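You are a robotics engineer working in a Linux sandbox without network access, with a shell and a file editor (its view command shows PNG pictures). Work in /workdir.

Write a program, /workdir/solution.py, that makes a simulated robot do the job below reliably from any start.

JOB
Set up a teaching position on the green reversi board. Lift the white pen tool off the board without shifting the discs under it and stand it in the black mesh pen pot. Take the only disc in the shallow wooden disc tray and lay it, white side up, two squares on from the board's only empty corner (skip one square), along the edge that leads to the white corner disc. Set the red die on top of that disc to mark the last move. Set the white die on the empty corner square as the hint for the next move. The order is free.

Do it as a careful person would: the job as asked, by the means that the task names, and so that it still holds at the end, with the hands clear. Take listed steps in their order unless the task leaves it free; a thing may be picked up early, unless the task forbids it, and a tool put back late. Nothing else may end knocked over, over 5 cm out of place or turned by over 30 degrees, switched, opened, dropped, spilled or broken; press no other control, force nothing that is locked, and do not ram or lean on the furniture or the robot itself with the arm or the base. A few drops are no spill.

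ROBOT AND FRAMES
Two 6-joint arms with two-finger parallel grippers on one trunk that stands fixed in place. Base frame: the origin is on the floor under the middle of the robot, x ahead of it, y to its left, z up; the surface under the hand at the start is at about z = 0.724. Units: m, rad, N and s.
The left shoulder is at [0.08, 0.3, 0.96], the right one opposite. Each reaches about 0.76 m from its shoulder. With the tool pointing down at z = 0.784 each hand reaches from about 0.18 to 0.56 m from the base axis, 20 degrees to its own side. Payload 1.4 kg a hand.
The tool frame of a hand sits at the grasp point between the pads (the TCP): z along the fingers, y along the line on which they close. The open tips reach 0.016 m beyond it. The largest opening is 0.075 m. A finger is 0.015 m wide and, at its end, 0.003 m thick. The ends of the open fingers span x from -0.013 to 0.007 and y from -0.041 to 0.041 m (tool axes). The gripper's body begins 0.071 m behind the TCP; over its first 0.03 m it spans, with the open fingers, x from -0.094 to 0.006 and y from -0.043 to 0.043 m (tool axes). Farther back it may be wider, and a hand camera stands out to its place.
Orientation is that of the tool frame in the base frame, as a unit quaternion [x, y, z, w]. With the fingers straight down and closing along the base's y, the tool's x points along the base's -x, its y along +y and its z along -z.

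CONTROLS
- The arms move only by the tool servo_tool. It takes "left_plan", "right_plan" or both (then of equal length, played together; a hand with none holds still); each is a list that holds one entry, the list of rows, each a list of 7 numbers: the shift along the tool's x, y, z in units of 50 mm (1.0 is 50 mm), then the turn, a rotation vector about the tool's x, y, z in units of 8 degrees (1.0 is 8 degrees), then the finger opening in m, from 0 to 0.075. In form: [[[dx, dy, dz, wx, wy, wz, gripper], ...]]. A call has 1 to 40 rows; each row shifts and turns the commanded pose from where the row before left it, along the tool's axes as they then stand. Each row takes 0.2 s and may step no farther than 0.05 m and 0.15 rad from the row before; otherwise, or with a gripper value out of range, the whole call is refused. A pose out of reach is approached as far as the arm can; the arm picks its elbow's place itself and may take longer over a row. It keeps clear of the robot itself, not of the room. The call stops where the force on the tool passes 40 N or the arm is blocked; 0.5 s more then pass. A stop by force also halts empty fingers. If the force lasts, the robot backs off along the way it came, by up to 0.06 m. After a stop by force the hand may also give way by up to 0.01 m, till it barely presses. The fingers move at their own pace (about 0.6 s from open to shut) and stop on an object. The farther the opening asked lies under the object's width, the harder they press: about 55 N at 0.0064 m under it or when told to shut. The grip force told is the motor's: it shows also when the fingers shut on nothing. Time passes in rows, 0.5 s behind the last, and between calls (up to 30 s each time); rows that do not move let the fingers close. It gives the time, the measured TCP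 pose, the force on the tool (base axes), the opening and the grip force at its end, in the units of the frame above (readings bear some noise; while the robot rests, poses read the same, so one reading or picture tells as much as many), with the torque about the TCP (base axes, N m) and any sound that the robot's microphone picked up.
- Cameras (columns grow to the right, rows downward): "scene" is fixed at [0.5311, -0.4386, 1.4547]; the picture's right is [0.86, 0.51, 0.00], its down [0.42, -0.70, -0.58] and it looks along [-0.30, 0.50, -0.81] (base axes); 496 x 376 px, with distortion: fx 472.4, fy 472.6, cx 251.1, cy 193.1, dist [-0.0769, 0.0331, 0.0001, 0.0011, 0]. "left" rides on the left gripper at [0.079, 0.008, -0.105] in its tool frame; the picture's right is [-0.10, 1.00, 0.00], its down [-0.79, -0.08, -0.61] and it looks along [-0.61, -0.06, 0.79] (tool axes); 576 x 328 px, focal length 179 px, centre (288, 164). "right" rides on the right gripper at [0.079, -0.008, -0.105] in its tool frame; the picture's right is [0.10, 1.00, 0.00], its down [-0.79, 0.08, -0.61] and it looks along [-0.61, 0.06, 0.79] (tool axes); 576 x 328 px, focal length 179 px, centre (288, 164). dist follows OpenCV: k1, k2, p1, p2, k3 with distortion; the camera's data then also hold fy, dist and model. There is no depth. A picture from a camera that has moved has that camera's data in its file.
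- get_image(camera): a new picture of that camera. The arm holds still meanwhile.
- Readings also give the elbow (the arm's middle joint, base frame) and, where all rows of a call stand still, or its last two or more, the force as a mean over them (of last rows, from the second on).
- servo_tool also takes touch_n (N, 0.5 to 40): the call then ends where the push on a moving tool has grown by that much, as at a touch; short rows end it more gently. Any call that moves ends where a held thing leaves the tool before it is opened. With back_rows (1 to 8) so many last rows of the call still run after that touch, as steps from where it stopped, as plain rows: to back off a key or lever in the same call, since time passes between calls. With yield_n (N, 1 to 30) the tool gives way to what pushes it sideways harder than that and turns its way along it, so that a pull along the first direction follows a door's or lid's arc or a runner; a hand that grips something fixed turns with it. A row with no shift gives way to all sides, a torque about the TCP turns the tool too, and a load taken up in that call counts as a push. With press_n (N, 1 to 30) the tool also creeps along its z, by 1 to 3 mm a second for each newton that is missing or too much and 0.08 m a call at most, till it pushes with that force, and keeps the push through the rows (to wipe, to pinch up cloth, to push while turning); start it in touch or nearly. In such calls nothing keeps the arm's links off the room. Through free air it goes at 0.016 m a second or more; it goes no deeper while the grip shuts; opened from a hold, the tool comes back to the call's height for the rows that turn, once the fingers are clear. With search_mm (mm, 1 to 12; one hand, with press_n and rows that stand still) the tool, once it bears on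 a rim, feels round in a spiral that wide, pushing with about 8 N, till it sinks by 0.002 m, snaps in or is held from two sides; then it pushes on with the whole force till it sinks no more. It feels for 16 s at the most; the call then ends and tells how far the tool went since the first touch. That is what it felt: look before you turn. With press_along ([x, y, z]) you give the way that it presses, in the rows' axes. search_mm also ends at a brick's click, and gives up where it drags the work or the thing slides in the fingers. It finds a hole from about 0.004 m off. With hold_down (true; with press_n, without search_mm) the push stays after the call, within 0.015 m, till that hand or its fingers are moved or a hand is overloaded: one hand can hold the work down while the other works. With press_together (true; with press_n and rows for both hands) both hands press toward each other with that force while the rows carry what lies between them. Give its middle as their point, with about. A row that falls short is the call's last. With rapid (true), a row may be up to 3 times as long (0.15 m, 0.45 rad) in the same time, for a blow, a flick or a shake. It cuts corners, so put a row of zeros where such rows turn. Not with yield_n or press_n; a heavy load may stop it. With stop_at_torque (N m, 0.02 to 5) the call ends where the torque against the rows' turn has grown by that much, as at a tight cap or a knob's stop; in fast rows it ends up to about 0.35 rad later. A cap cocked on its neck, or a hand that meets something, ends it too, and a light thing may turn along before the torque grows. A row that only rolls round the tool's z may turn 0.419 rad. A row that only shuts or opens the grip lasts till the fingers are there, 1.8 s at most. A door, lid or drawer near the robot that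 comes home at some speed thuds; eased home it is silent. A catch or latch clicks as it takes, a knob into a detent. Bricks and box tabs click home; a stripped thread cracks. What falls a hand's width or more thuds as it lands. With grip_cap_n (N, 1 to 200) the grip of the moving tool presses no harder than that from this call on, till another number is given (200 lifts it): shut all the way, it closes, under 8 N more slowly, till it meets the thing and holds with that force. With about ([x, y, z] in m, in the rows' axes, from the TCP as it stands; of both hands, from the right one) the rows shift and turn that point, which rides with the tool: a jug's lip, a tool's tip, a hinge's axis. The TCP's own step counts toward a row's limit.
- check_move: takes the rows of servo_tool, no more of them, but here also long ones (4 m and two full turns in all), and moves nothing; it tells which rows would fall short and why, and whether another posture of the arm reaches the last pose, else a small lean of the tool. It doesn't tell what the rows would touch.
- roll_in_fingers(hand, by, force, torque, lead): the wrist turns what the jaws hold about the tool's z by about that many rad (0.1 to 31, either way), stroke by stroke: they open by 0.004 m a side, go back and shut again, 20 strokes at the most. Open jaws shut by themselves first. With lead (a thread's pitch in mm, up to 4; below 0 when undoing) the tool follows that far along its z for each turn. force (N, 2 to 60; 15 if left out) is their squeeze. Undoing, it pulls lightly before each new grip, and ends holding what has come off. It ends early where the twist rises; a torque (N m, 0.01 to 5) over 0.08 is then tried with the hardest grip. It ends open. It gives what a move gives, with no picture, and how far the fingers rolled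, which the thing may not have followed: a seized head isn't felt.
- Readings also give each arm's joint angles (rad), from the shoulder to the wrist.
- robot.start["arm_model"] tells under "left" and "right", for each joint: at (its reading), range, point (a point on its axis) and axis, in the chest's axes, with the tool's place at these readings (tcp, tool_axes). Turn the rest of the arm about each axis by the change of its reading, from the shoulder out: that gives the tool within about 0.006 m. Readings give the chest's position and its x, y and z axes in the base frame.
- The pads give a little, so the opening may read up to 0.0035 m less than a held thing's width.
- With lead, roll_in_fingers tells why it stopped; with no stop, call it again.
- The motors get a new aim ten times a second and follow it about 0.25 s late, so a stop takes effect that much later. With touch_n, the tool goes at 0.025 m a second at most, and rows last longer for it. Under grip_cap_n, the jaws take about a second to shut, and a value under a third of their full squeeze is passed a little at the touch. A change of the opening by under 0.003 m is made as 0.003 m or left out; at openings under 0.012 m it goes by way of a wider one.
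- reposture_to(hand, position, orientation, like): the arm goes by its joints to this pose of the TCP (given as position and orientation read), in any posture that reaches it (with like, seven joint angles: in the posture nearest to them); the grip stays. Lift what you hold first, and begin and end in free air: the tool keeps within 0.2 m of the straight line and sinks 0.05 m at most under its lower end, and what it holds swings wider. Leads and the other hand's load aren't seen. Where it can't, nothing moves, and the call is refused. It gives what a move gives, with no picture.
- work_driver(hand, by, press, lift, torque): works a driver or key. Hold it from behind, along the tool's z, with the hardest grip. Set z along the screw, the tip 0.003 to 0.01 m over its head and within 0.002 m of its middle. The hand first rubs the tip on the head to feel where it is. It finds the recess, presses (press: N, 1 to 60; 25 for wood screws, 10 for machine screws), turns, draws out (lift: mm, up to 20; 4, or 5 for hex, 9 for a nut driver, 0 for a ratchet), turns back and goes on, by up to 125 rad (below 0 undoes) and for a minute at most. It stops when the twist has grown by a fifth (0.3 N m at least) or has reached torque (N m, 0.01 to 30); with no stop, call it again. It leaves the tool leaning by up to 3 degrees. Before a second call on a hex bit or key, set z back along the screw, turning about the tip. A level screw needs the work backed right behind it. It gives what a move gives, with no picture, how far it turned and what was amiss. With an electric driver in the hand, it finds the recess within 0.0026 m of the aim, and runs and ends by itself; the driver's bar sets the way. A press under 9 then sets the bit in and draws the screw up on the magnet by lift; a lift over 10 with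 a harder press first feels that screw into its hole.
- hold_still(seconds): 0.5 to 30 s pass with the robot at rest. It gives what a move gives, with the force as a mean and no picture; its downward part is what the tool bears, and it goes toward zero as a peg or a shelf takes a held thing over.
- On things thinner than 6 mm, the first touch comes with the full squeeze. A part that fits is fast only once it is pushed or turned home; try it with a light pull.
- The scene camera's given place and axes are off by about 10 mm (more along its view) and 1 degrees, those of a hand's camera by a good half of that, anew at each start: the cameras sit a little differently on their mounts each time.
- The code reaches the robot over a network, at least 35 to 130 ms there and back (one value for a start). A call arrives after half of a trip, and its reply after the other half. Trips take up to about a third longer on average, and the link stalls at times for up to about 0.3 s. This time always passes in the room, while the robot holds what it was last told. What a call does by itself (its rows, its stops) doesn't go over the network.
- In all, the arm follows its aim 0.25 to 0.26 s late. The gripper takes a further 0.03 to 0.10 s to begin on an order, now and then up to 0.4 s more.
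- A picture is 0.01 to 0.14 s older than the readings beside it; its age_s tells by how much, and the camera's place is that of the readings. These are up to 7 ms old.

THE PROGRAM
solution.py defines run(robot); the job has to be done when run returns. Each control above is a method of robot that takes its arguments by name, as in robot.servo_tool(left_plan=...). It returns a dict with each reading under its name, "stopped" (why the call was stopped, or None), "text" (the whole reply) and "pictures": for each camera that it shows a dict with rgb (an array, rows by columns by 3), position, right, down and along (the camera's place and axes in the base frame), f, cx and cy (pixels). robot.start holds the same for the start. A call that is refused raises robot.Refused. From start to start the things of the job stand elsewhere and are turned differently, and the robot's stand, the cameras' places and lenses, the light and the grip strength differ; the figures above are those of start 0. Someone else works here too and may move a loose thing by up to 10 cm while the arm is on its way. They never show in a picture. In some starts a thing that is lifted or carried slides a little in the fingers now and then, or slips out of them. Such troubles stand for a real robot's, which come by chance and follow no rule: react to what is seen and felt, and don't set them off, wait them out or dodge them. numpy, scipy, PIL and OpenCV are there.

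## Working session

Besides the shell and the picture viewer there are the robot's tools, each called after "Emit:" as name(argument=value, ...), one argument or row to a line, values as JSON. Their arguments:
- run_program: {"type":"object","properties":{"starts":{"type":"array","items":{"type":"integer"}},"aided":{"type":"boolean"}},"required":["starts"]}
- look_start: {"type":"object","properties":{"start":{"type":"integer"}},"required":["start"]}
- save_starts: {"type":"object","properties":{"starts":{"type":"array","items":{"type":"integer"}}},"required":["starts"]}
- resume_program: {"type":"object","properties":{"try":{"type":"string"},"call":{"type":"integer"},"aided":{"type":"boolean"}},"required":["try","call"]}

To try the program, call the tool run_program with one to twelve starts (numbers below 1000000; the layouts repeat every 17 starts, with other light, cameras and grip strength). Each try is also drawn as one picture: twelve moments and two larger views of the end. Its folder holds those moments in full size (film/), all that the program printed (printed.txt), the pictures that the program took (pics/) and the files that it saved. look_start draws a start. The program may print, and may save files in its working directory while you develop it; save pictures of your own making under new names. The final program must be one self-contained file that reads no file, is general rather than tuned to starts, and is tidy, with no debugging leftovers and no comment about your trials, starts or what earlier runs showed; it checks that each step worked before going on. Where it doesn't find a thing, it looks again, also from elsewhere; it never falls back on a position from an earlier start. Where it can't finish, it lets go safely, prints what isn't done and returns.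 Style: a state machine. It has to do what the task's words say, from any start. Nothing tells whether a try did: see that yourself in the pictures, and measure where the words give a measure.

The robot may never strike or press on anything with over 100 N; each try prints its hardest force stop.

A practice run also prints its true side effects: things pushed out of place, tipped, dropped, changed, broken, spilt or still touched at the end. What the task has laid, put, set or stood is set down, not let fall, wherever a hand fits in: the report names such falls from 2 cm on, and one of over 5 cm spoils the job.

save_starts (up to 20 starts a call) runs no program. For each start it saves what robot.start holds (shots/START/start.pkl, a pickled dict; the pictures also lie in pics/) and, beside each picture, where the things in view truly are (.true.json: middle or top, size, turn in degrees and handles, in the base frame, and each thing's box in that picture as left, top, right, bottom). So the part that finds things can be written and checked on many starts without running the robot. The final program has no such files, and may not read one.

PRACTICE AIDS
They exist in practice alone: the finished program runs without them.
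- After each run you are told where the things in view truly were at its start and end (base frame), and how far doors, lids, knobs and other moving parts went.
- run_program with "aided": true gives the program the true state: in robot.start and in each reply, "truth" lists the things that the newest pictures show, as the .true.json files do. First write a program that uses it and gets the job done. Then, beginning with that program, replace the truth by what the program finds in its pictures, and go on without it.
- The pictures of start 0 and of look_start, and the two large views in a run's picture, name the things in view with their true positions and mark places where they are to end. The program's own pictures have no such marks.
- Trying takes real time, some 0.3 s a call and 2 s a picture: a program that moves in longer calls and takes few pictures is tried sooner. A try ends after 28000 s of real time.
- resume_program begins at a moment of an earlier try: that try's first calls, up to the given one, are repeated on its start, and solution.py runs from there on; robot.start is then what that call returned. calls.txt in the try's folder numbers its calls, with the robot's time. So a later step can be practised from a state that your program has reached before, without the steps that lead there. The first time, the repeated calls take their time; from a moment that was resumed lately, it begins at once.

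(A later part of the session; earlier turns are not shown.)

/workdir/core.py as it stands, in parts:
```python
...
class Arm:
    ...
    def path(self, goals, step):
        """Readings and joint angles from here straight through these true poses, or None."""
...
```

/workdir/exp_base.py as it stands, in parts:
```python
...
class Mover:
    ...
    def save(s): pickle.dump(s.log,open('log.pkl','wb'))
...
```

```bash
cd /workdir && for d in runs/044_start30*; do echo "== $d"; cat $d/printed.txt | head -30; done
```

```text
== runs/044_start3001
Trouble: the red die isn't where it was.
The position is set up.
== runs/044_start3002
Trouble: the red die isn't where it was.
The position is set up.
== runs/044_start3003
Trouble: the white die isn't where it was.
Trouble: the white die isn't in the right hand.
Trouble: the white die isn't where it was.
The position is set up.
== runs/044_start3004
The position is set up.
== runs/044_start3005
The position is set up.
== runs/044_start3006
The position is set up.
== runs/044_start3007
The position is set up.
== runs/044_start3008
The position is set up.
== runs/044_start3009
Trouble: stopped in row 5 (right hand): the held thing left the tool; the commanded pose is now the measured one.
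Trouble: stopped in row 8 (right hand): the held thing left the tool; the commanded pose is now the measured one.
Trouble: stopped in row 6 (right hand): the held thing left the tool; the commanded pose is now the measured one.
The position is set up.
== runs/044_start3010
Trouble: the disc isn't where it was.
The position is set up.
== runs/044_start3011
The position is set up.
== runs/044_start3012
Trouble: the red die isn't where it was.
Trouble: something is in the left hand's way.
Trouble: stopped in row 7 (right hand): the held thing left the tool; the commanded pose is now the measured one.
Trouble: the red die is out of reach.
Trouble: the red die is out of reach.
The position is set up.
```

View /workdir/runs/044_start3009/film.png

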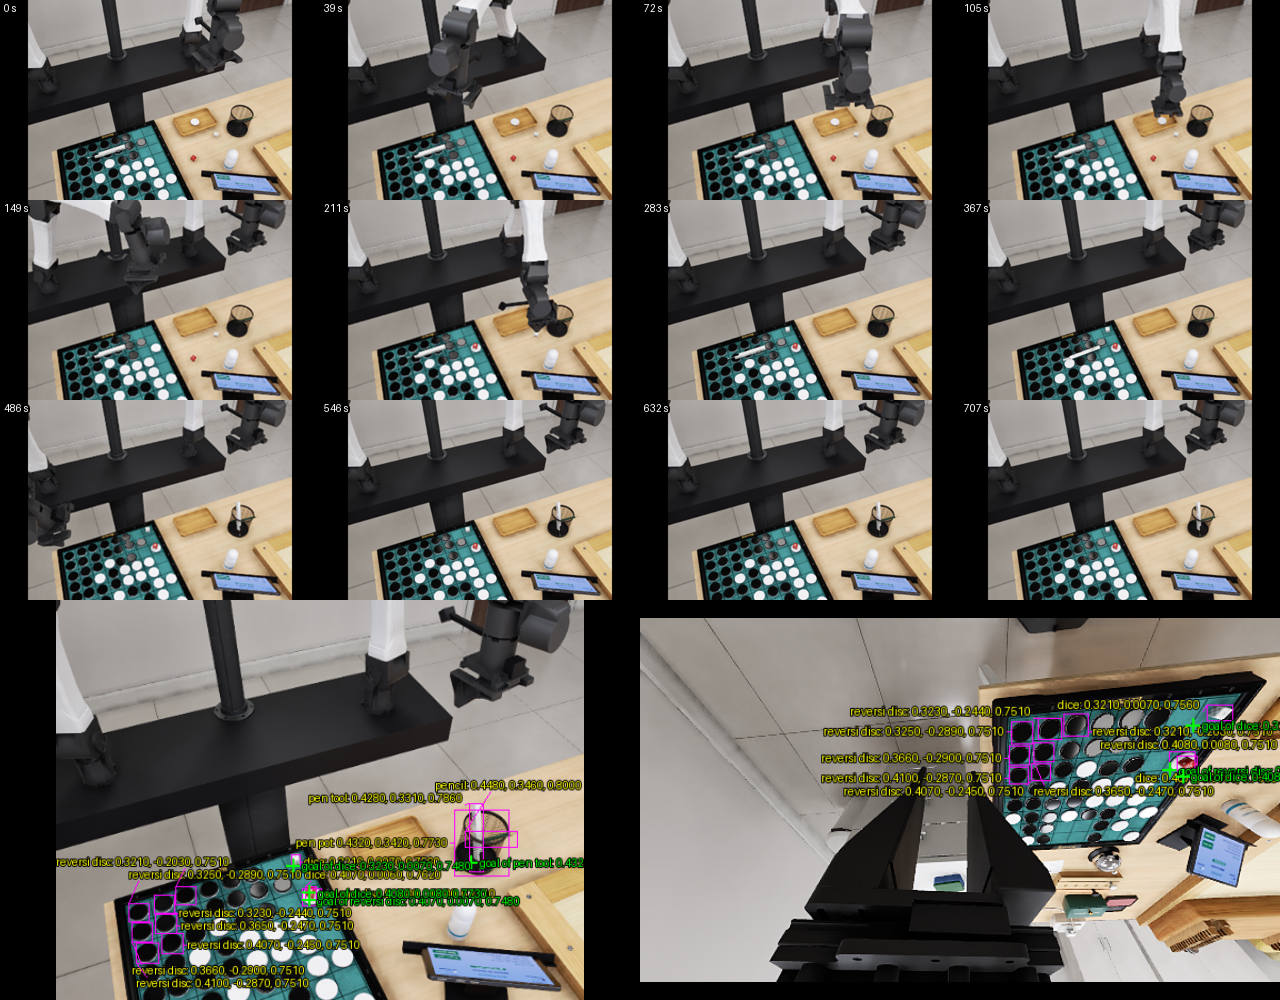

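View /workdir/runs/044_start3012/film.png

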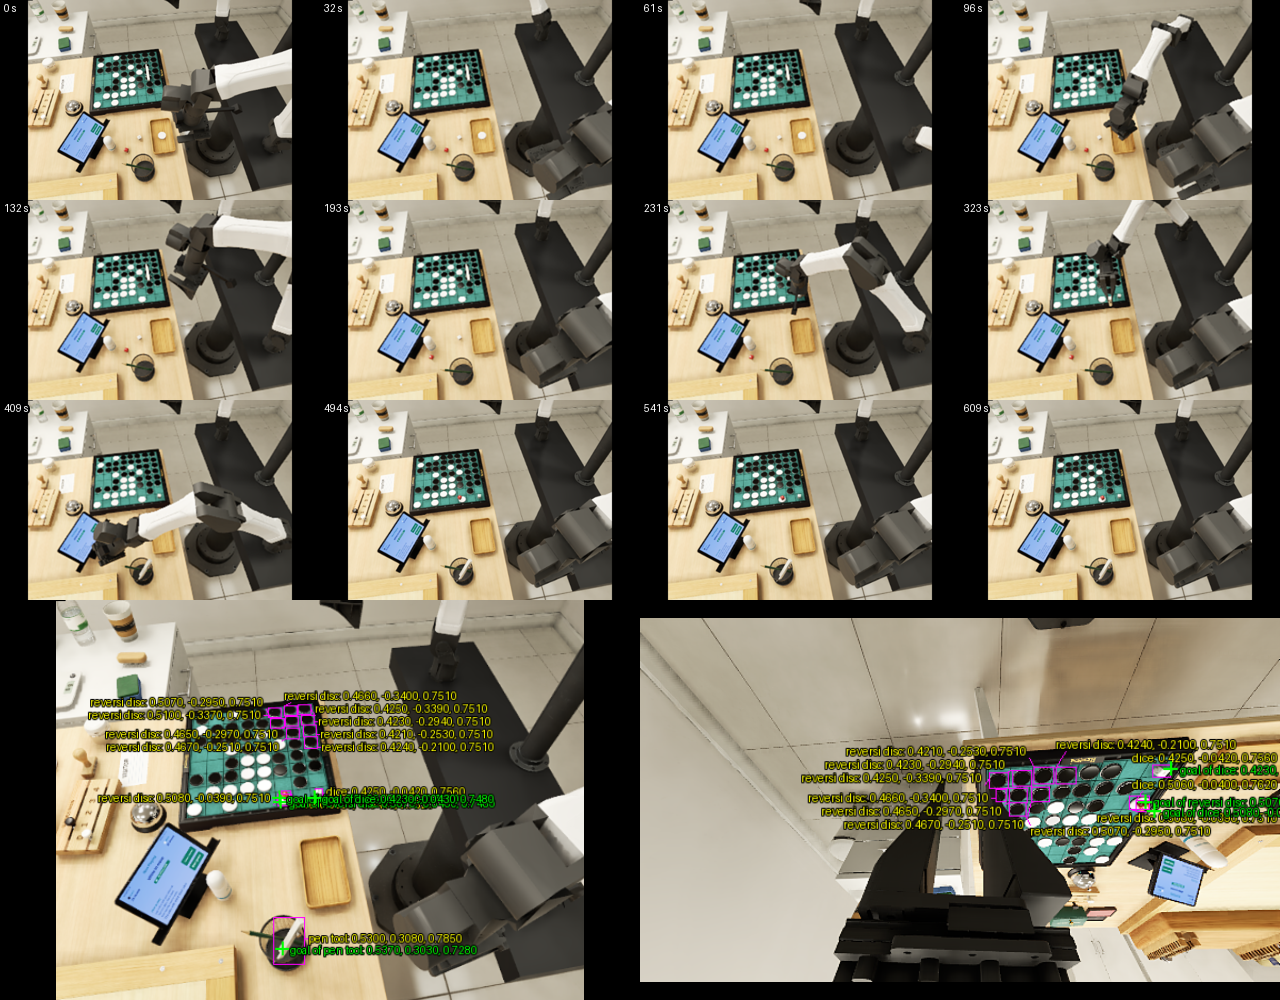

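```bash
cd /workdir && cmp solution.py runs/044_start3012/solution.py && echo same; cat runs/044_start3009/calls.txt | cut -c1-160 | head -150
```

```text
same
1 2.6 s servo_tool
2 2.7 s get_image
3 6.4 s servo_tool
4 6.5 s get_image
5 10.7 s servo_tool
6 10.8 s get_image
7 17.3 s servo_tool
8 17.4 s get_image
9 24.2 s servo_tool
10 24.3 s get_image
11 30.9 s servo_tool
12 31.1 s get_image
13 34.5 s servo_tool
14 38.6 s servo_tool
15 38.7 s get_image
16 41.9 s servo_tool
17 42.0 s get_image
18 47.9 s servo_tool
19 48.0 s get_image
20 53.4 s servo_tool
21 53.5 s get_image
22 60.1 s servo_tool
23 60.2 s get_image
24 62.7 s servo_tool
25 62.8 s get_image
26 66.7 s servo_tool
27 66.8 s get_image
28 69.3 s servo_tool
29 69.4 s get_image
30 72.4 s servo_tool
31 72.5 s get_image
32 75.7 s servo_tool
33 75.8 s get_image
34 79.2 s servo_tool
35 83.0 s servo_tool
36 83.2 s get_image
37 93.7 s servo_tool
38 97.4 s servo_tool
39 99.8 s servo_tool
40 100.0 s get_image
41 102.7 s servo_tool
42 103.7 s servo_tool
43 103.9 s get_image
44 105.4 s servo_tool
45 105.5 s get_image
46 107.1 s servo_tool
47 108.3 s servo_tool
48 109.5 s servo_tool
49 111.4 s servo_tool
50 112.4 s servo_tool
51 114.7 s servo_tool
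52 118.6 s servo_tool
53 118.8 s get_image
54 120.5 s servo_tool
55 120.6 s get_image
56 122.1 s servo_tool
57 122.3 s get_image
58 123.6 s servo_tool
59 124.9 s servo_tool
60 126.1 s servo_tool
61 128.2 s servo_tool
62 132.5 s servo_tool
63 132.6 s get_image
64 135.1 s servo_tool
65 135.2 s get_image
66 138.0 s servo_tool
67 138.2 s get_image
68 141.3 s servo_tool
69 141.5 s get_image
70 144.9 s servo_tool
71 148.8 s servo_tool
72 148.9 s get_image
73 157.3 s servo_tool
74 161.4 s servo_tool
75 163.5 s servo_tool
76 163.7 s get_image
77 165.2 s servo_tool
78 165.4 s get_image
79 167.0 s servo_tool
80 168.4 s servo_tool
81 169.7 s servo_tool
82 170.9 s servo_tool
83 172.2 s servo_tool
84 173.4 s servo_tool
85 175.2 s servo_tool
86 176.3 s servo_tool
87 178.5 s servo_tool
88 181.3 s servo_tool
89 181.4 s get_image
90 183.1 s servo_tool
91 183.2 s get_image
92 184.8 s servo_tool
93 186.0 s servo_tool
94 187.3 s servo_tool
95 188.5 s servo_tool
96 190.6 s servo_tool
97 194.9 s servo_tool
98 195.1 s get_image
99 197.6 s servo_tool
100 197.7 s get_image
101 200.7 s servo_tool
102 200.8 s get_image
103 204.0 s servo_tool
104 204.2 s get_image
105 211.3 s servo_tool
106 212.4 s servo_tool
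107 212.5 s get_image
108 214.0 s servo_tool
109 214.2 s get_image
110 215.7 s servo_tool
111 216.9 s servo_tool
112 218.2 s servo_tool
113 220.2 s servo_tool
114 221.3 s servo_tool
115 223.5 s servo_tool
116 229.5 s servo_tool
117 229.6 s get_image
118 231.4 s servo_tool
119 231.5 s get_image
120 232.8 s servo_tool
121 234.1 s servo_tool
122 235.3 s servo_tool
123 236.6 s servo_tool
124 238.6 s servo_tool
125 243.3 s servo_tool
126 243.4 s get_image
127 246.0 s servo_tool
128 246.1 s get_image
129 249.1 s servo_tool
130 249.2 s get_image
131 252.3 s servo_tool
132 252.5 s get_image
133 257.5 s servo_tool
134 261.6 s servo_tool
135 264.7 s servo_tool
136 264.8 s get_image
137 266.4 s servo_tool
138 266.5 s get_image
139 268.0 s servo_tool
140 269.3 s servo_tool
141 270.6 s servo_tool
142 272.4 s servo_tool
143 273.4 s servo_tool
144 275.4 s servo_tool
145 276.6 s servo_tool
146 278.6 s servo_tool
147 282.9 s servo_tool
148 283.0 s get_image
149 285.5 s servo_tool
150 285.7 s get_image
```

```bash
cd /workdir && sed -n '150,420p' runs/044_start3009/calls.txt | awk '{printf "%s:%s:%s  ", $1,$2,substr($4,1,5)} END {print ""}' | fold -w 200; ls runs/044_start3009/pics | wc -l; ls runs/044_start3009/pics | grep png | tail -90 | tr '\n' ' '; ls runs/044_start3009/film
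```

```text
150:285.7:get_i  151:288.6:servo  152:288.8:get_i  153:292.0:servo  154:292.1:get_i  155:297.8:servo  156:301.9:servo  157:303.1:servo  158:303.3:get_i  159:304.8:servo  160:305.0:get_i  161:306.6:ser
vo  162:307.8:servo  163:309.1:servo  164:310.3:servo  165:312.1:servo  166:313.2:servo  167:315.9:servo  168:317.2:servo  169:319.2:servo  170:323.3:servo  171:323.5:get_i  172:326.0:servo  173:326.1
:get_i  174:329.1:servo  175:329.2:get_i  176:332.4:servo  177:332.5:get_i  178:338.4:servo  179:342.3:servo  180:343.6:servo  181:343.7:get_i  182:345.3:servo  183:345.4:get_i  184:347.0:servo  185:3
48.3:servo  186:349.5:servo  187:351.6:servo  188:352.6:servo  189:355.1:servo  190:359.4:servo  191:360.7:servo  192:362.7:servo  193:366.8:servo  194:367.1:get_i  195:369.6:servo  196:369.8:get_i  1
97:372.8:servo  198:372.9:get_i  199:376.1:servo  200:376.2:get_i  201:382.3:servo  202:386.4:servo  203:387.4:servo  204:387.5:get_i  205:389.1:servo  206:389.2:get_i  207:390.8:servo  208:392.1:serv
o  209:393.3:servo  210:394.6:servo  211:395.8:servo  212:397.0:servo  213:399.1:servo  214:400.1:servo  215:402.4:servo  216:409.0:servo  217:410.2:servo  218:411.5:servo  219:415.0:servo  220:416.6:
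servo  221:418.3:servo  222:419.7:servo  223:421.0:servo  224:423.4:servo  225:424.4:servo  226:425.7:servo  227:427.6:servo  228:433.5:servo  229:436.6:servo  230:437.9:servo  231:438.0:get_i  232:43
8.2:get_i  233:439.9:servo  234:441.4:servo  235:442.9:servo  236:444.5:servo  237:445.9:servo  238:447.6:servo  239:449.1:servo  240:450.3:servo  241:451.6:servo  242:452.8:servo  243:455.5:servo  24
4:458.7:servo  245:458.9:get_i  246:461.4:servo  247:461.5:get_i  248:464.5:servo  249:464.6:get_i  250:467.8:servo  251:467.9:get_i  252:472.8:servo  253:475.7:servo  254:475.8:get_i  255:479.6:servo
  256:479.7:get_i  257:485.5:servo  258:485.7:get_i  259:491.5:servo  260:491.6:get_i  261:496.2:servo  262:500.3:servo  263:501.6:servo  264:501.7:get_i  265:504.5:servo  266:504.6:get_i  267:509.6:s
ervo  268:509.7:get_i  269:513.9:servo  270:514.0:get_i  271:519.2:servo  272:523.1:servo  273:524.4:servo  274:524.6:get_i  275:529.6:servo  276:531.3:servo  277:532.5:servo  278:533.8:servo  279:534
.8:servo  280:535.8:servo  281:536.9:servo  282:537.9:servo  283:540.2:servo  284:541.4:servo  285:545.5:servo  286:545.7:get_i  287:548.2:servo  288:548.3:get_i  289:551.3:servo  290:551.4:get_i  291
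:554.6:servo  292:554.8:get_i  293:559.6:servo  294:562.5:servo  295:562.6:get_i  296:566.4:servo  297:566.5:get_i  298:572.3:servo  299:572.5:get_i  300:578.2:servo  301:578.4:get_i  302:583.0:servo 
 303:587.0:servo  304:587.2:get_i  305:590.0:servo  306:590.1:get_i  307:595.1:servo  308:595.2:get_i  309:599.4:servo  310:599.5:get_i  311:604.8:servo  312:606.0:servo  313:609.8:servo  314:611.2:se
rvo  315:611.4:get_i  316:616.0:servo  317:617.6:servo  318:618.9:servo  319:620.1:servo  320:621.2:servo  321:622.2:servo  322:623.3:servo  323:624.4:servo  324:626.7:servo  325:627.9:servo  326:631.
6:servo  327:631.7:get_i  328:634.2:servo  329:634.4:get_i  330:637.3:servo  331:637.5:get_i  332:640.6:servo  333:640.8:get_i  334:645.7:servo  335:648.5:servo  336:648.7:get_i  337:652.4:servo  338:
652.6:get_i  339:658.4:servo  340:658.5:get_i  341:664.3:servo  342:664.5:get_i  343:668.9:servo  344:673.0:servo  345:674.2:servo  346:674.3:get_i  347:677.1:servo  348:677.2:get_i  349:682.2:servo  
350:682.3:get_i  351:686.5:servo  352:686.6:get_i  353:691.4:servo  354:692.6:servo  355:692.8:get_i  356:695.3:servo  357:695.4:get_i  358:698.2:servo  359:698.4:get_i  360:701.5:servo  361:701.6:get
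_i  362:706.5:servo  
222
056_left.png 059_left.png 069_left.png 071_left.png 073_left.png 080_scene.png 082_left.png 084_left.png 087_left.png 091_right.png 096_left.png 098_left.png 111_left.png 113_left.png 121_scene.png 123_left.png 125_left.png 127_left.png 131_left.png 133_left.png 142_left.png 144_left.png 152_scene.png 154_left.png 156_left.png 158_left.png 163_right.png 165_right.png 176_scene.png 178_left.png 180_left.png 182_left.png 187_right.png 189_right.png 201_scene.png 203_left.png 205_left.png 207_left.png 212_right.png 214_right.png 226_scene.png 228_left.png 230_left.png 232_left.png 237_right.png 239_right.png 266_scene.png 267_left.png 280_scene.png 282_left.png 284_left.png 286_left.png 289_right.png 291_right.png 294_right.png 296_right.png 300_left.png 302_left.png 304_left.png 307_left.png 311_right.png 324_scene.png 326_left.png 328_left.png 330_left.png 333_right.png 335_right.png 337_right.png 340_right.png 343_left.png 345_left.png 347_left.png 349_left.png 355_right.png 367_scene.png 369_left.png 371_left.png 373_left.png 376_right.png 378_right.png 380_right.png 382_right.png 387_left.png 389_left.png 391_left.png 393_left.png 396_scene.png 398_left.png 400_left.png 402_left.png 00_0s.png
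01_39s.png
02_72s.png
03_105s.png
04_149s.png
05_211s.png
06_283s.png
07_367s.png
08_486s.png
09_546s.png
10_632s.png
11_707s.png
```

```bash
cd /workdir && ls src && wc -l src/*.py && grep -n "^def \|^class \|^    def " solution.py | tail -80
```

```text
a_geometry.py
b_view.py
c_board.py
d_arm.py
e_rig.py
f_things.py
g1_room.py
g2_see.py
h_job.py
  135 src/a_geometry.py
  119 src/b_view.py
  255 src/c_board.py
  251 src/d_arm.py
   89 src/e_rig.py
   72 src/f_things.py
  251 src/g1_room.py
  246 src/g2_see.py
  373 src/h_job.py
 1791 total
965:    def overhung(self, points):
969:    def risk(self, pose, opening):
976:def tips_at(point, axes, opening):
984:def rate(arm, room, pose, opening, floor, cost=0.0):
996:def pinched(tool, pose, thing):
1006:def release_options(arm, room, target, thing, in_hand):
1014:def grasp_options(arms, world, name, pitches, turns, rolls=(0,), lifts=(0,)):
1031:def pen_grasp_options(arm, room, pose, turn=np.pi, pitches=(-3, 5, 12, 20, 28), rolls=(0,), offsets=(0,)):
1040:def relay_options(arm, giver, world, in_hand):
1053:def plan_release(arms, arm, world, name, in_hand):
1061:def plan_grasp(arms, world, name):
1082:def plan_slide(arms, room, top, shift):
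1093:def plan_way_out(arms, world, name):
1100:def pen_upright(position, lean, spin):
1106:def plan_hand_over(giver, taker, world, in_hand):
1132:def plan_stand(arm, world, in_hand, stands):
1147:def stands_in_pot(world):
1162:def stands_on_table(world):
1175:class Sighting:
1178:    def __init__(self, view, shape, pose, evidence, room):
1192:    def outside(self, pose, solids):
1195:    def score(self, pose):
1200:    def verdict(self, pose):
1208:def fit_shape(shape, sightings, guess, turns):
1213:    def moved(change, turn):
1217:    def cost(change, turn):
1220:    def descend(turn):
1231:def stands_out(views, colour, points):
1242:def doubt(points):
1247:class World:
1253:    def __init__(self, board, snags=()):
1260:    def target(self, name):
1265:    def in_place(self, name):
1273:    def missing(self):
1276:    def solids(self, name):
1279:    def room(self, without):
1291:    def on_board(self, points):
1294:    def grounded(self, name, pose):
1305:    def evidence(self, name, view):
1319:    def candidates(self, name, views):
1343:    def fit(self, name, views, guess, turns=(0,), sights=0.4):
1354:    def locate(self, name, views):
1365:    def look_closer(self, name, view):
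1373:    def look_into_pot(self, views):
1392:    def carve(self, views):
1409:    def recognise(self, views, held):
1421:class Job:
1424:    def __init__(self, robot):
1431:    def run(self):
1444:    def table(self):
1447:    def holds(self, arm):
1450:    def travel(self, arm, goal, least=0.003):
1473:    def park(self, arm):
1479:    def park_both(self):
1483:    def reach(self, arm, goal):
1488:    def look_at(self, arm, target, turn=0.0, pitch=0.12, roll=0.0, distance=0.24):
1498:    def overview(self, name, bearing, distance):
1502:    def look_at_board(self, arm):
1507:    def look_around(self):
1522:    def lower(self, goal, heights, way=UP, arm=None):
1531:    def touch_down(self, goal, heights, way=UP):
1539:    def check_hold(self, arm=None):
1544:    def let_go(self, spare, rise):
1551:    def aim(self):
1563:    def find_board(self):
1576:    def calibrate(self, scene):
1602:    def survey(self):
1615:    def approach(self):
1631:    def slide(self, shift):
1641:    def pick(self):
1654:    def place(self):
1679:    def hand_over(self):
1700:    def insert(self):
1722:    def tidy(self):
1744:    def put_back(self):
1754:    def back_off(self):
1770:    def recover(self):
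1780:    def give_up(self):
1786:    def finish(self):
1790:def run(robot):
```

```bash
cd /workdir && cat src/h_job.py
```

```text
# ---------------------------------------------------------------- the job

class Job:
    """The state machine: each state is a method that returns the next state."""

    def __init__(self, robot):
        self.rig = Rig(robot)
        self.left, self.right = self.rig.arms["left"], self.rig.arms["right"]
        self.tries, self.open_steps = dict.fromkeys(THINGS, 0), list(THINGS)
        self.world = self.name = self.arm = self.grasp = self.in_hand = self.carry_on = None
        self.setbacks, self.repairs, self.snags, self.outlooks = 0, 0, [], itertools.cycle(BOARD_VIEWS)

    def run(self):
        state, remedies = self.find_board, iter([self.recover] * TROUBLES + [self.give_up] * 2)
        while state is not None:
            try:
                state = state()
            except (Trouble, LookupError, TypeError, ValueError, cv2.error) as trouble:  # also from odd pictures
                print(f"Trouble: {trouble}.")
                state = next(remedies, None)
        print("Not done: " + ", ".join(self.open_steps) + "." if self.open_steps else "The position is set up.")

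    # ------------------------------------------------------------ ways

    @property
    def table(self):
        return self.rig.board.table if self.rig.board else TABLE_GUESS

    def holds(self, arm):
        return self.in_hand is not None and arm is self.arm

    def travel(self, arm, goal, least=0.003):
        """Goes to a pose by the lowest way that is well clear, else by the best one with at least that clearance."""
        room, points, options = self.world and self.world.where and self.world.room(None), hand_points(arm.opening), []
        if self.holds(arm):
            points = np.vstack([points, transform(self.in_hand, THINGS[self.name].points)])
        for height in self.table + np.array((0, 0.07, 0.1, 0.14, 0.19, 0.25, 0.3) if room else (0.22, 0.18, 0)):
            rise, descent = arm.climb(arm.pose, height), arm.climb(goal, height)[::-1] or [goal]
            whole = arm.path(rise + descent + [goal], 0.03)
            if whole is None:
                continue
            across = arm.path(rise + descent, 0.03)[len(arm.path(rise[:1], 0.03)) - 1:]
            swept = np.vstack([transform(reading @ arm.departure(joints, arm.error), points)
                               for reading, joints in across])
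            clearance, overhung = (room.clearance(swept).min(), room.overhung(swept)) if room else (1, 0)
            if clearance > 0.016 and not overhung:
                return self.rig.follow(arm, whole)
            if clearance >= least:
                options.append((min(clearance, 0.016) - overhung + 0.001 * height, whole))
        if not options:
            self.snags.append(goal)
            raise Trouble(f"the {arm.name} hand has no clear way")
        return self.rig.follow(arm, best(options)[1])

    def park(self, arm):
        side, (height, pitch) = np.sign(arm.points[0, 1]), (0.3, 0.35) if self.holds(arm) else (0.26, 0.05)
        spot = np.r_[arm.points[0, :2], self.table + height] + 0.22 * heading(0.4 * side)
        if np.linalg.norm(arm.pose[:3, 3] - spot) > 0.05:
            self.travel(arm, frame(tool_axes(0.2 * side, pitch), spot), least=0)

    def park_both(self):
        for arm in sorted((self.right, self.left), key=self.holds):
            self.park(arm)

    def reach(self, arm, goal):
        """Goes to a pose with the other arm out of the way."""
        self.park(self.left if arm is self.right else self.right)
        self.travel(arm, goal)

    def look_at(self, arm, target, turn=0.0, pitch=0.12, roll=0.0, distance=0.24):
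        """A picture of the hand's camera, taken toward a point from the nearest pose within reach."""
        for lean in np.arange(pitch, 0.9, 0.12):
            axes = tool_axes(arm.bearing(target) + turn, lean, roll)
            pose = frame(axes, target + axes[:, 2] * distance / axes[2, 2])
            if arm.ease(pose) > 0.05:
                self.reach(arm, pose)
                break
        return self.rig.look(arm.name)

    def overview(self, name, bearing, distance):
        arm = self.rig.arms[name]
        return self.look_at(arm, np.r_[arm.points[0, :2], self.table] + distance * heading(bearing))

    def look_at_board(self, arm):
        middle, side = self.rig.board.pose[:3, 3], np.sign(arm.points[0, 1])
        target = middle - 0.12 * heading(arm.bearing(middle))
        return [self.look_at(arm, target, side * turn, *rest) for turn, *rest in CALIBRATION_VIEWS]

    def look_around(self):
        """Takes pictures from more and more places until all things are found."""
        self.park_both()
        scenes, views, held = self.rig.scene_views(), [], self.name if self.in_hand is not None else None
        outlooks = [outlook for outlook in SURVEY_VIEWS if not self.holds(self.rig.arms[outlook[0]])]
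        for count, outlook in enumerate(outlooks, 1):
            views.append(self.overview(*outlook))
            if count >= (3 if self.world.placed else 4) or count == len(outlooks):
                misfits = [view for view in views if not view.fitted]
                if 2 * len(misfits) >= len(views) and any(map(self.rig.board.follow, misfits)):
                    raise Trouble("the board has moved")
                self.world.recognise(scenes + views, held)
                if self.world.missing() <= {held}:
                    break

    def lower(self, goal, heights, way=UP, arm=None):
        """Comes down in steps, since each step corrects the one before."""
        arm = arm or self.arm
        for height in heights:
            stop = shifted(goal, height * way)
            self.rig.move(arm, stop, step=0.01)
            if np.linalg.norm((arm.pose - stop)[:3, 3]) > 0.01:
                raise Trouble(f"something is in the {arm.name} hand's way")

    def touch_down(self, goal, heights, way=UP):
        """Comes down until the held thing stands, which is early if it has slid in the fingers."""
        for height in heights:
            stop = shifted(goal, height * way)
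            self.rig.move(self.arm, stop, step=0.01)
            if self.arm.pose[2, 3] > stop[2, 3] + 0.005:
                break

    def check_hold(self, arm=None):
        arm = arm or self.arm
        if not THINGS[self.name].held_by(arm):
            raise Trouble(f"the {self.name} isn't in the {arm.name} hand")

    def let_go(self, spare, rise):
        """Opens the hand and draws it up."""
        arm = self.arm
        self.rig.set_grip(arm, max(arm.opening, THINGS[self.name].width) + spare)
        self.in_hand = None
        self.rig.move(arm, shifted(arm.pose, 0.012 * UP), shifted(arm.pose, rise * UP), step=0.01)

    def aim(self):
        """Corrects the grasp by a close look; False if the thing lies too differently for that."""
        before = self.world.where[self.name]
        now = self.world.look_closer(self.name, self.rig.look(self.arm.name))
        if now is None:
            raise Trouble(f"the {self.name} isn't where it was")
        change = untwist(inverse(before) @ now)
        self.grasp = now @ inverse(before) @ self.grasp
        return np.linalg.norm(change[:3]) < 0.01 and abs(change[5]) < 0.3

    # ------------------------------------------------------------ states

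    def find_board(self):
        """Begins afresh, each time with a look from another place."""
        rig, outlook = self.rig, next(self.outlooks)
        rig.forget()
        self.park_both()
        scene = rig.look("scene")
        view = self.overview(*outlook) if outlook else scene
        rig.board = Board.find(view)
        if rig.board is None:
            raise Trouble("the board isn't in view")
        rig.board.note(view)
        return functools.partial(self.calibrate, scene)

    def calibrate(self, scene):
        """Learns from the board's grid where the hands and cameras truly are."""
        rig, board, pictures = self.rig, self.rig.board, {}
        for arm in (self.right, self.left):
            views, side = self.look_at_board(arm), np.sign(arm.points[0, 1])
            fitted = [view for view in views if view.fitted]
            for view in fitted:
                board.note(view)
            bearings = [0.9, 0.5, 0.0, 0.7, 1.1, 0.25]
            while len(fitted) < 3 or not arm.learn_fingertips(views):
                if len(fitted) < 3 or not bearings:
                    raise Trouble(f"the {arm.name} hand's camera can't be calibrated")
                views.append(self.overview(arm.name, side * bearings.pop(0), 0.42))
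            pictures[arm.name] = fitted
        if board.targets() is None:
            raise Trouble("the board's corners aren't clear")
        board.note_homes(pictures["left"] + pictures["right"])
        board.note_table(pictures["left"] + pictures["right"])
        viewpoint = board.viewpoint(scene)
        if viewpoint is not None:
            rig.scene_pose = scene.pose = board.pose @ viewpoint
            pictures["scene"] = [scene]
        rig.whites = {camera: board.white_in(views) for camera, views in pictures.items()}
        self.world = World(board, self.snags)
        return self.survey

    def survey(self):
        """Looks at the whole table and chooses the open step that has been tried least."""
        world = self.world
        self.look_around()
        self.open_steps = [name for name in THINGS if name not in world.placed]
        ready = [name for name in self.open_steps if name in world.where and self.tries[name] < TRIES
                 and {"red die": "disc" in world.placed, "pen": "pot" in world.where}.get(name, True)]
        if not ready:
            return self.tidy if self.repairs and "pen" in world.placed else self.finish
        self.name = min(ready, key=lambda name: self.tries[name] // 2)
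        self.tries[self.name] += 1
        return self.approach

    def approach(self):
        """Goes above the thing until a look from there finds it where it is expected."""
        arms = self.rig.arms
        for _ in range(4):
            plan = plan_grasp(arms, self.world, self.name) or plan_way_out(arms, self.world, self.name)
            if plan is None:
                raise Trouble(f"the {self.name} is out of reach")
            self.arm, self.grasp, *shift = plan
            self.reach(self.arm, shifted(self.grasp, HOVER * UP))
            self.rig.set_grip(self.arm, THINGS[self.name].width + SPARE)
            if self.aim():
                self.lower(self.grasp, (0.024,))
                if self.aim():
                    return functools.partial(self.slide, *shift) if shift else self.pick
        raise Trouble(f"the {self.name} doesn't stay in its place")

    def slide(self, shift):
        """Draws a thing along, pressing lightly on its top."""
        arm = self.arm
        self.rig.set_grip(arm, 0.0)
        self.lower(self.grasp, (0.011, 0.004, -0.003))
        self.rig.rub(arm, shift)
        self.rig.move(arm, shifted(arm.pose, 0.002 * UP), shifted(arm.pose, HOVER * UP), step=0.008)
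        self.rig.set_grip(arm, THINGS[self.name].width + SPARE)
        return self.survey

    def pick(self):
        arm = self.arm
        self.lower(self.grasp, (0.011, 0.004, 0))
        self.rig.settle(arm, self.grasp, 0.0015, 5)
        self.rig.set_grip(arm, 0.0)
        self.check_hold()
        self.in_hand = pinched(arm.pose, self.world.where.pop(self.name), THINGS[self.name])
        ready_to_pass = self.name == "pen" and arm is self.right and self.in_hand[0, 0] > 0
        self.carry_on, self.setbacks = self.hand_over if ready_to_pass else self.place, 0
        self.rig.move(arm, shifted(self.grasp, 0.01 * UP), shifted(self.grasp, HOVER * UP), step=0.008)
        self.check_hold()
        return self.carry_on

    def place(self):
        """Sets the disc or a die in its place, or lays down a pen that can't be handed over as it is held."""
        arm, world = self.arm, self.world
        goal = plan_release(self.rig.arms, arm, world, self.name, self.in_hand)
        self.reach(arm, shifted(goal, HOVER * UP))
        self.check_hold()
        views = [self.rig.look(arm.name)]
        self.lower(goal, (0.018,))
        views.append(self.rig.look(arm.name))
        if not any(view.fitted for view in views) and not self.setbacks:
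            raise Trouble("the board isn't where it was")
        self.lower(goal, (0.008,))
        if self.name == "disc":
            held = arm.pose @ self.in_hand
            quality, seen = world.fit("disc", [self.rig.look(arm.name)], held)
            if quality > 0.8 and apart(seen, held) > 0.0035:
                self.in_hand, goal = inverse(arm.pose) @ seen, shifted(goal, (held - seen)[:3, 3])
                self.lower(goal, (0.008,))
        self.lower(goal, (0.003, -0.0005))
        self.rig.settle(arm, goal)
        self.check_hold()
        world.where[self.name] = world.grounded(self.name, arm.pose @ self.in_hand)
        self.let_go(0.012, HOVER)
        return self.survey

    def hand_over(self):
        """The right hand turns the pen's tail up, and the left hand takes it from above."""
        giver, taker = self.right, self.left
        offer, grasp = plan_hand_over(giver, taker, self.world, self.in_hand)
        self.reach(giver, offer)
        self.rig.settle(giver, offer)
        self.check_hold()
        self.rig.set_grip(taker, HAND_OVER_OPENING)
        pen = giver.pose @ self.in_hand
        back = -pen[:3, 0]
        self.travel(taker, shifted(pen @ grasp, 0.06 * back))
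        self.lower(pen @ grasp, (0.035, 0.015, 0.005, 0), back, taker)
        self.check_hold()
        self.rig.set_grip(taker, 0.0)
        self.check_hold(taker)
        self.arm, self.in_hand, self.carry_on = taker, pinched(taker.pose, pen, THINGS["pen"]), self.insert
        self.rig.set_grip(giver, HAND_OVER_OPENING)
        self.rig.move(giver, giver.pose @ twist([0, 0, -0.06, 0, 0, 0]), step=0.015)
        self.check_hold()
        return self.insert

    def insert(self):
        """Dips the pen's point into the middle of the pot's mouth, then stands it beside the pencil."""
        arm, world = self.arm, self.world
        if "pot" not in world.where:
            raise Trouble("the pot isn't in view")
        pot = world.where["pot"]
        pen = plan_stand(arm, world, self.in_hand, stands_in_pot(world))
        goal, back = pen @ inverse(self.in_hand), -pen[:3, 0]
        at_mouth = transform(pen, [PEN_HALF - POT_HEIGHT, 0, PEN_HEIGHT / 2])
        centred = shifted(goal, (pot[:3, 3] - at_mouth) * [0.8, 0.8, 0])
        self.reach(arm, shifted(centred, 0.13 * back))
        quality, seen = world.fit("pot", self.rig.scene_views() + [self.rig.look(arm.name)], pot)
        if quality < 0.45 or apart(seen, pot) > 0.012:
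            raise Trouble("the pot isn't where it was")
        self.lower(centred, (0.11, 0.095, 0.08), back)
        world.pen_brought_to = pot
        self.lower(goal, (0.065, 0.045, 0.025), back)
        self.touch_down(goal, (0.015, 0.006, -0.002), back)
        self.check_hold()
        self.let_go(0.03, 0.07)
        return self.survey

    def tidy(self):
        """Finds a disc that a falling thing has knocked aside, to draw it back to where it lay."""
        rig, self.repairs = self.rig, self.repairs - 1
        views = [view for arm in (self.right, self.left) for view in self.look_at_board(arm)]
        strays = rig.board.strays([view for view in views if view.fitted])
        for top, way in strays[:4]:
            plan = plan_slide(rig.arms, self.world.room(None), top, way)
            if plan is None:
                continue
            self.arm, touch, _ = plan
            self.reach(self.arm, shifted(touch, HOVER * UP))
            rig.set_grip(self.arm, WIDE_OPEN)
            view = rig.look(self.arm.name)
            for seen, shift in rig.board.strays([view]):
                if view.fitted and np.linalg.norm(seen - top) < 0.006:
                    self.grasp = shifted(touch, seen - top)
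                    return functools.partial(self.slide, shift)
        if any(np.linalg.norm(way) > 0.008 for _, way in strays):
            print("Not done: a disc that was knocked aside is still off its place.")
        self.repairs = 0
        return self.survey

    def put_back(self):
        """Sets the held thing down where it came from, or else on a free spot."""
        if self.carry_on == self.insert:
            pen = plan_stand(self.arm, self.world, self.in_hand, stands_on_table(self.world))
            self.grasp = pen @ inverse(self.in_hand)
        self.reach(self.arm, shifted(self.grasp, HOVER * UP))
        self.touch_down(self.grasp, (0.024, 0.016, 0.008, 0.003, 0))
        self.let_go(0.012, HOVER)
        return self.survey

    def back_off(self):
        """Opens a hand that has missed or lost its thing, and draws empty hands back from the work."""
        if self.in_hand is not None and not THINGS[self.name].held_by(self.arm):
            self.in_hand, self.repairs = None, REPAIRS
        elif self.arm:
            self.snags.append(self.arm.pose)
        for arm in (self.left, self.right):
            if self.holds(arm):
                continue
            if arm.grip == 0:
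                self.rig.set_grip(arm, min(max(arm.opening, 0.016) + 0.016, WIDE_OPEN))
            back = UP if arm.pose[2, 2] < -0.5 else -arm.pose[:3, 2]
            path = arm.path([shifted(arm.pose, 0.05 * back)], 0.012)
            if path and arm.pose[2, 3] < self.table + 0.25:
                self.rig.follow(arm, path)

    def recover(self):
        self.back_off()
        if self.in_hand is None:
            return self.survey if self.world else self.find_board
        self.setbacks += 1
        if self.setbacks > (5 if self.carry_on == self.insert else 2):  # a pen laid aside is hard to take again
            return self.put_back
        self.look_around()
        return self.carry_on

    def give_up(self):
        self.back_off()
        if self.in_hand is not None:
            self.put_back()
        return self.finish

    def finish(self):
        self.park_both()


def run(robot):
    Job(robot).run()
```

```bash
cd /workdir && python3 -c "
from PIL import Image, ImageDraw
import glob
fs=['080','121','152','176','201','226','280','324','367','396']
W=Image.new('RGB',(5*400,2*300))
for i,f in enumerate(fs):
    im=Image.open(f'runs/044_start3009/pics/{f}_scene.png').convert('RGB')
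    w,h=im.size
    im=im.crop((40,195,300,376)).resize((400,300),Image.LANCZOS)
    ImageDraw.Draw(im).text((4,4),f,fill=(255,255,0))
    W.paste(im,((i%5)*400,(i//5)*300))
W.save('/tmp/s3009.png')
"
```

```text
(no output)
```

View /tmp/s3009.png

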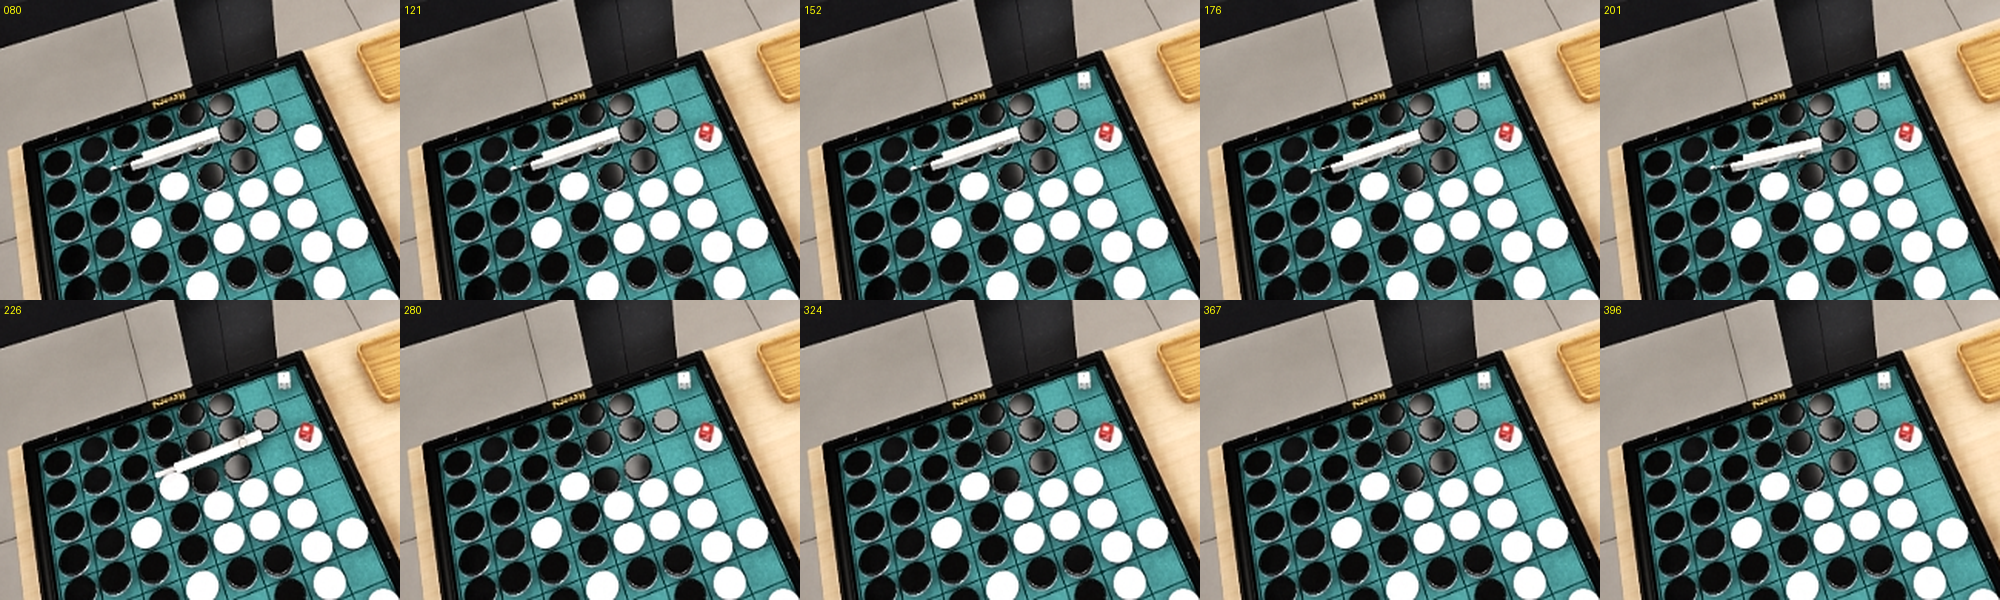

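```bash
cd /workdir && python3 -c "
from PIL import Image, ImageDraw
import glob,os
fs=sorted(glob.glob('runs/044_start3012/pics/*_scene.png'))
print([os.path.basename(f) for f in fs])
n=len(fs)
W=Image.new('RGB',(5*400,((n+4)//5)*400))
for i,f in enumerate(fs):
    im=Image.open(f).convert('RGB')
    im=im.crop((70,85,350,365)).resize((400,400),Image.LANCZOS)
    ImageDraw.Draw(im).text((4,4),os.path.basename(f),fill=(255,0,0))
    W.paste(im,((i%5)*400,(i//5)*400))
W.save('/tmp/s3012.png')
"
```

```text
['000_scene.png', '004_scene.png', '038_scene.png', '082_scene.png', '102_scene.png', '120_scene.png', '154_scene.png', '181_scene.png', '220_scene.png', '235_scene.png', '244_scene.png', '262_scene.png', '298_scene.png', '328_scene.png', '355_scene.png']
```

View /tmp/s3012.png

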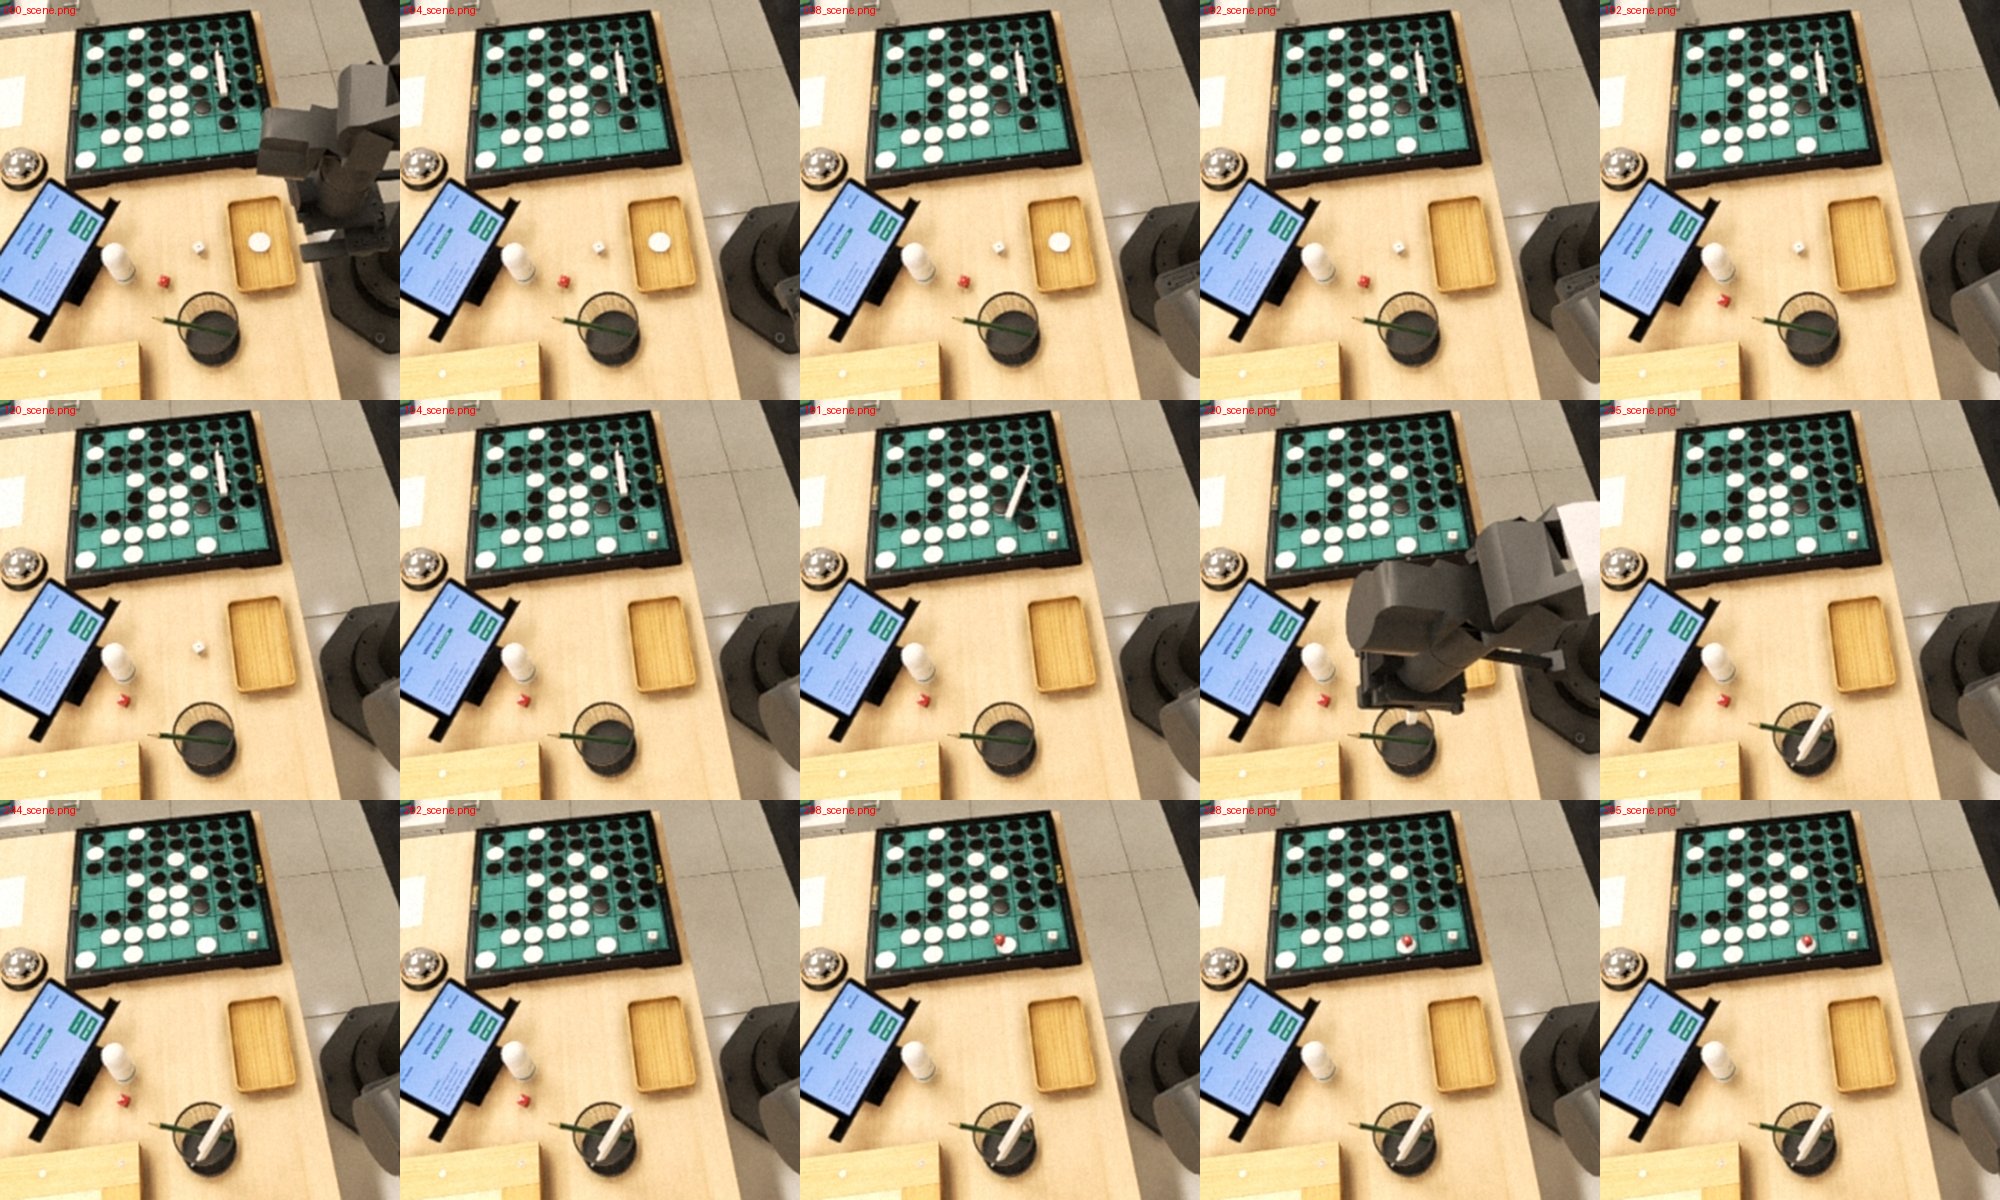

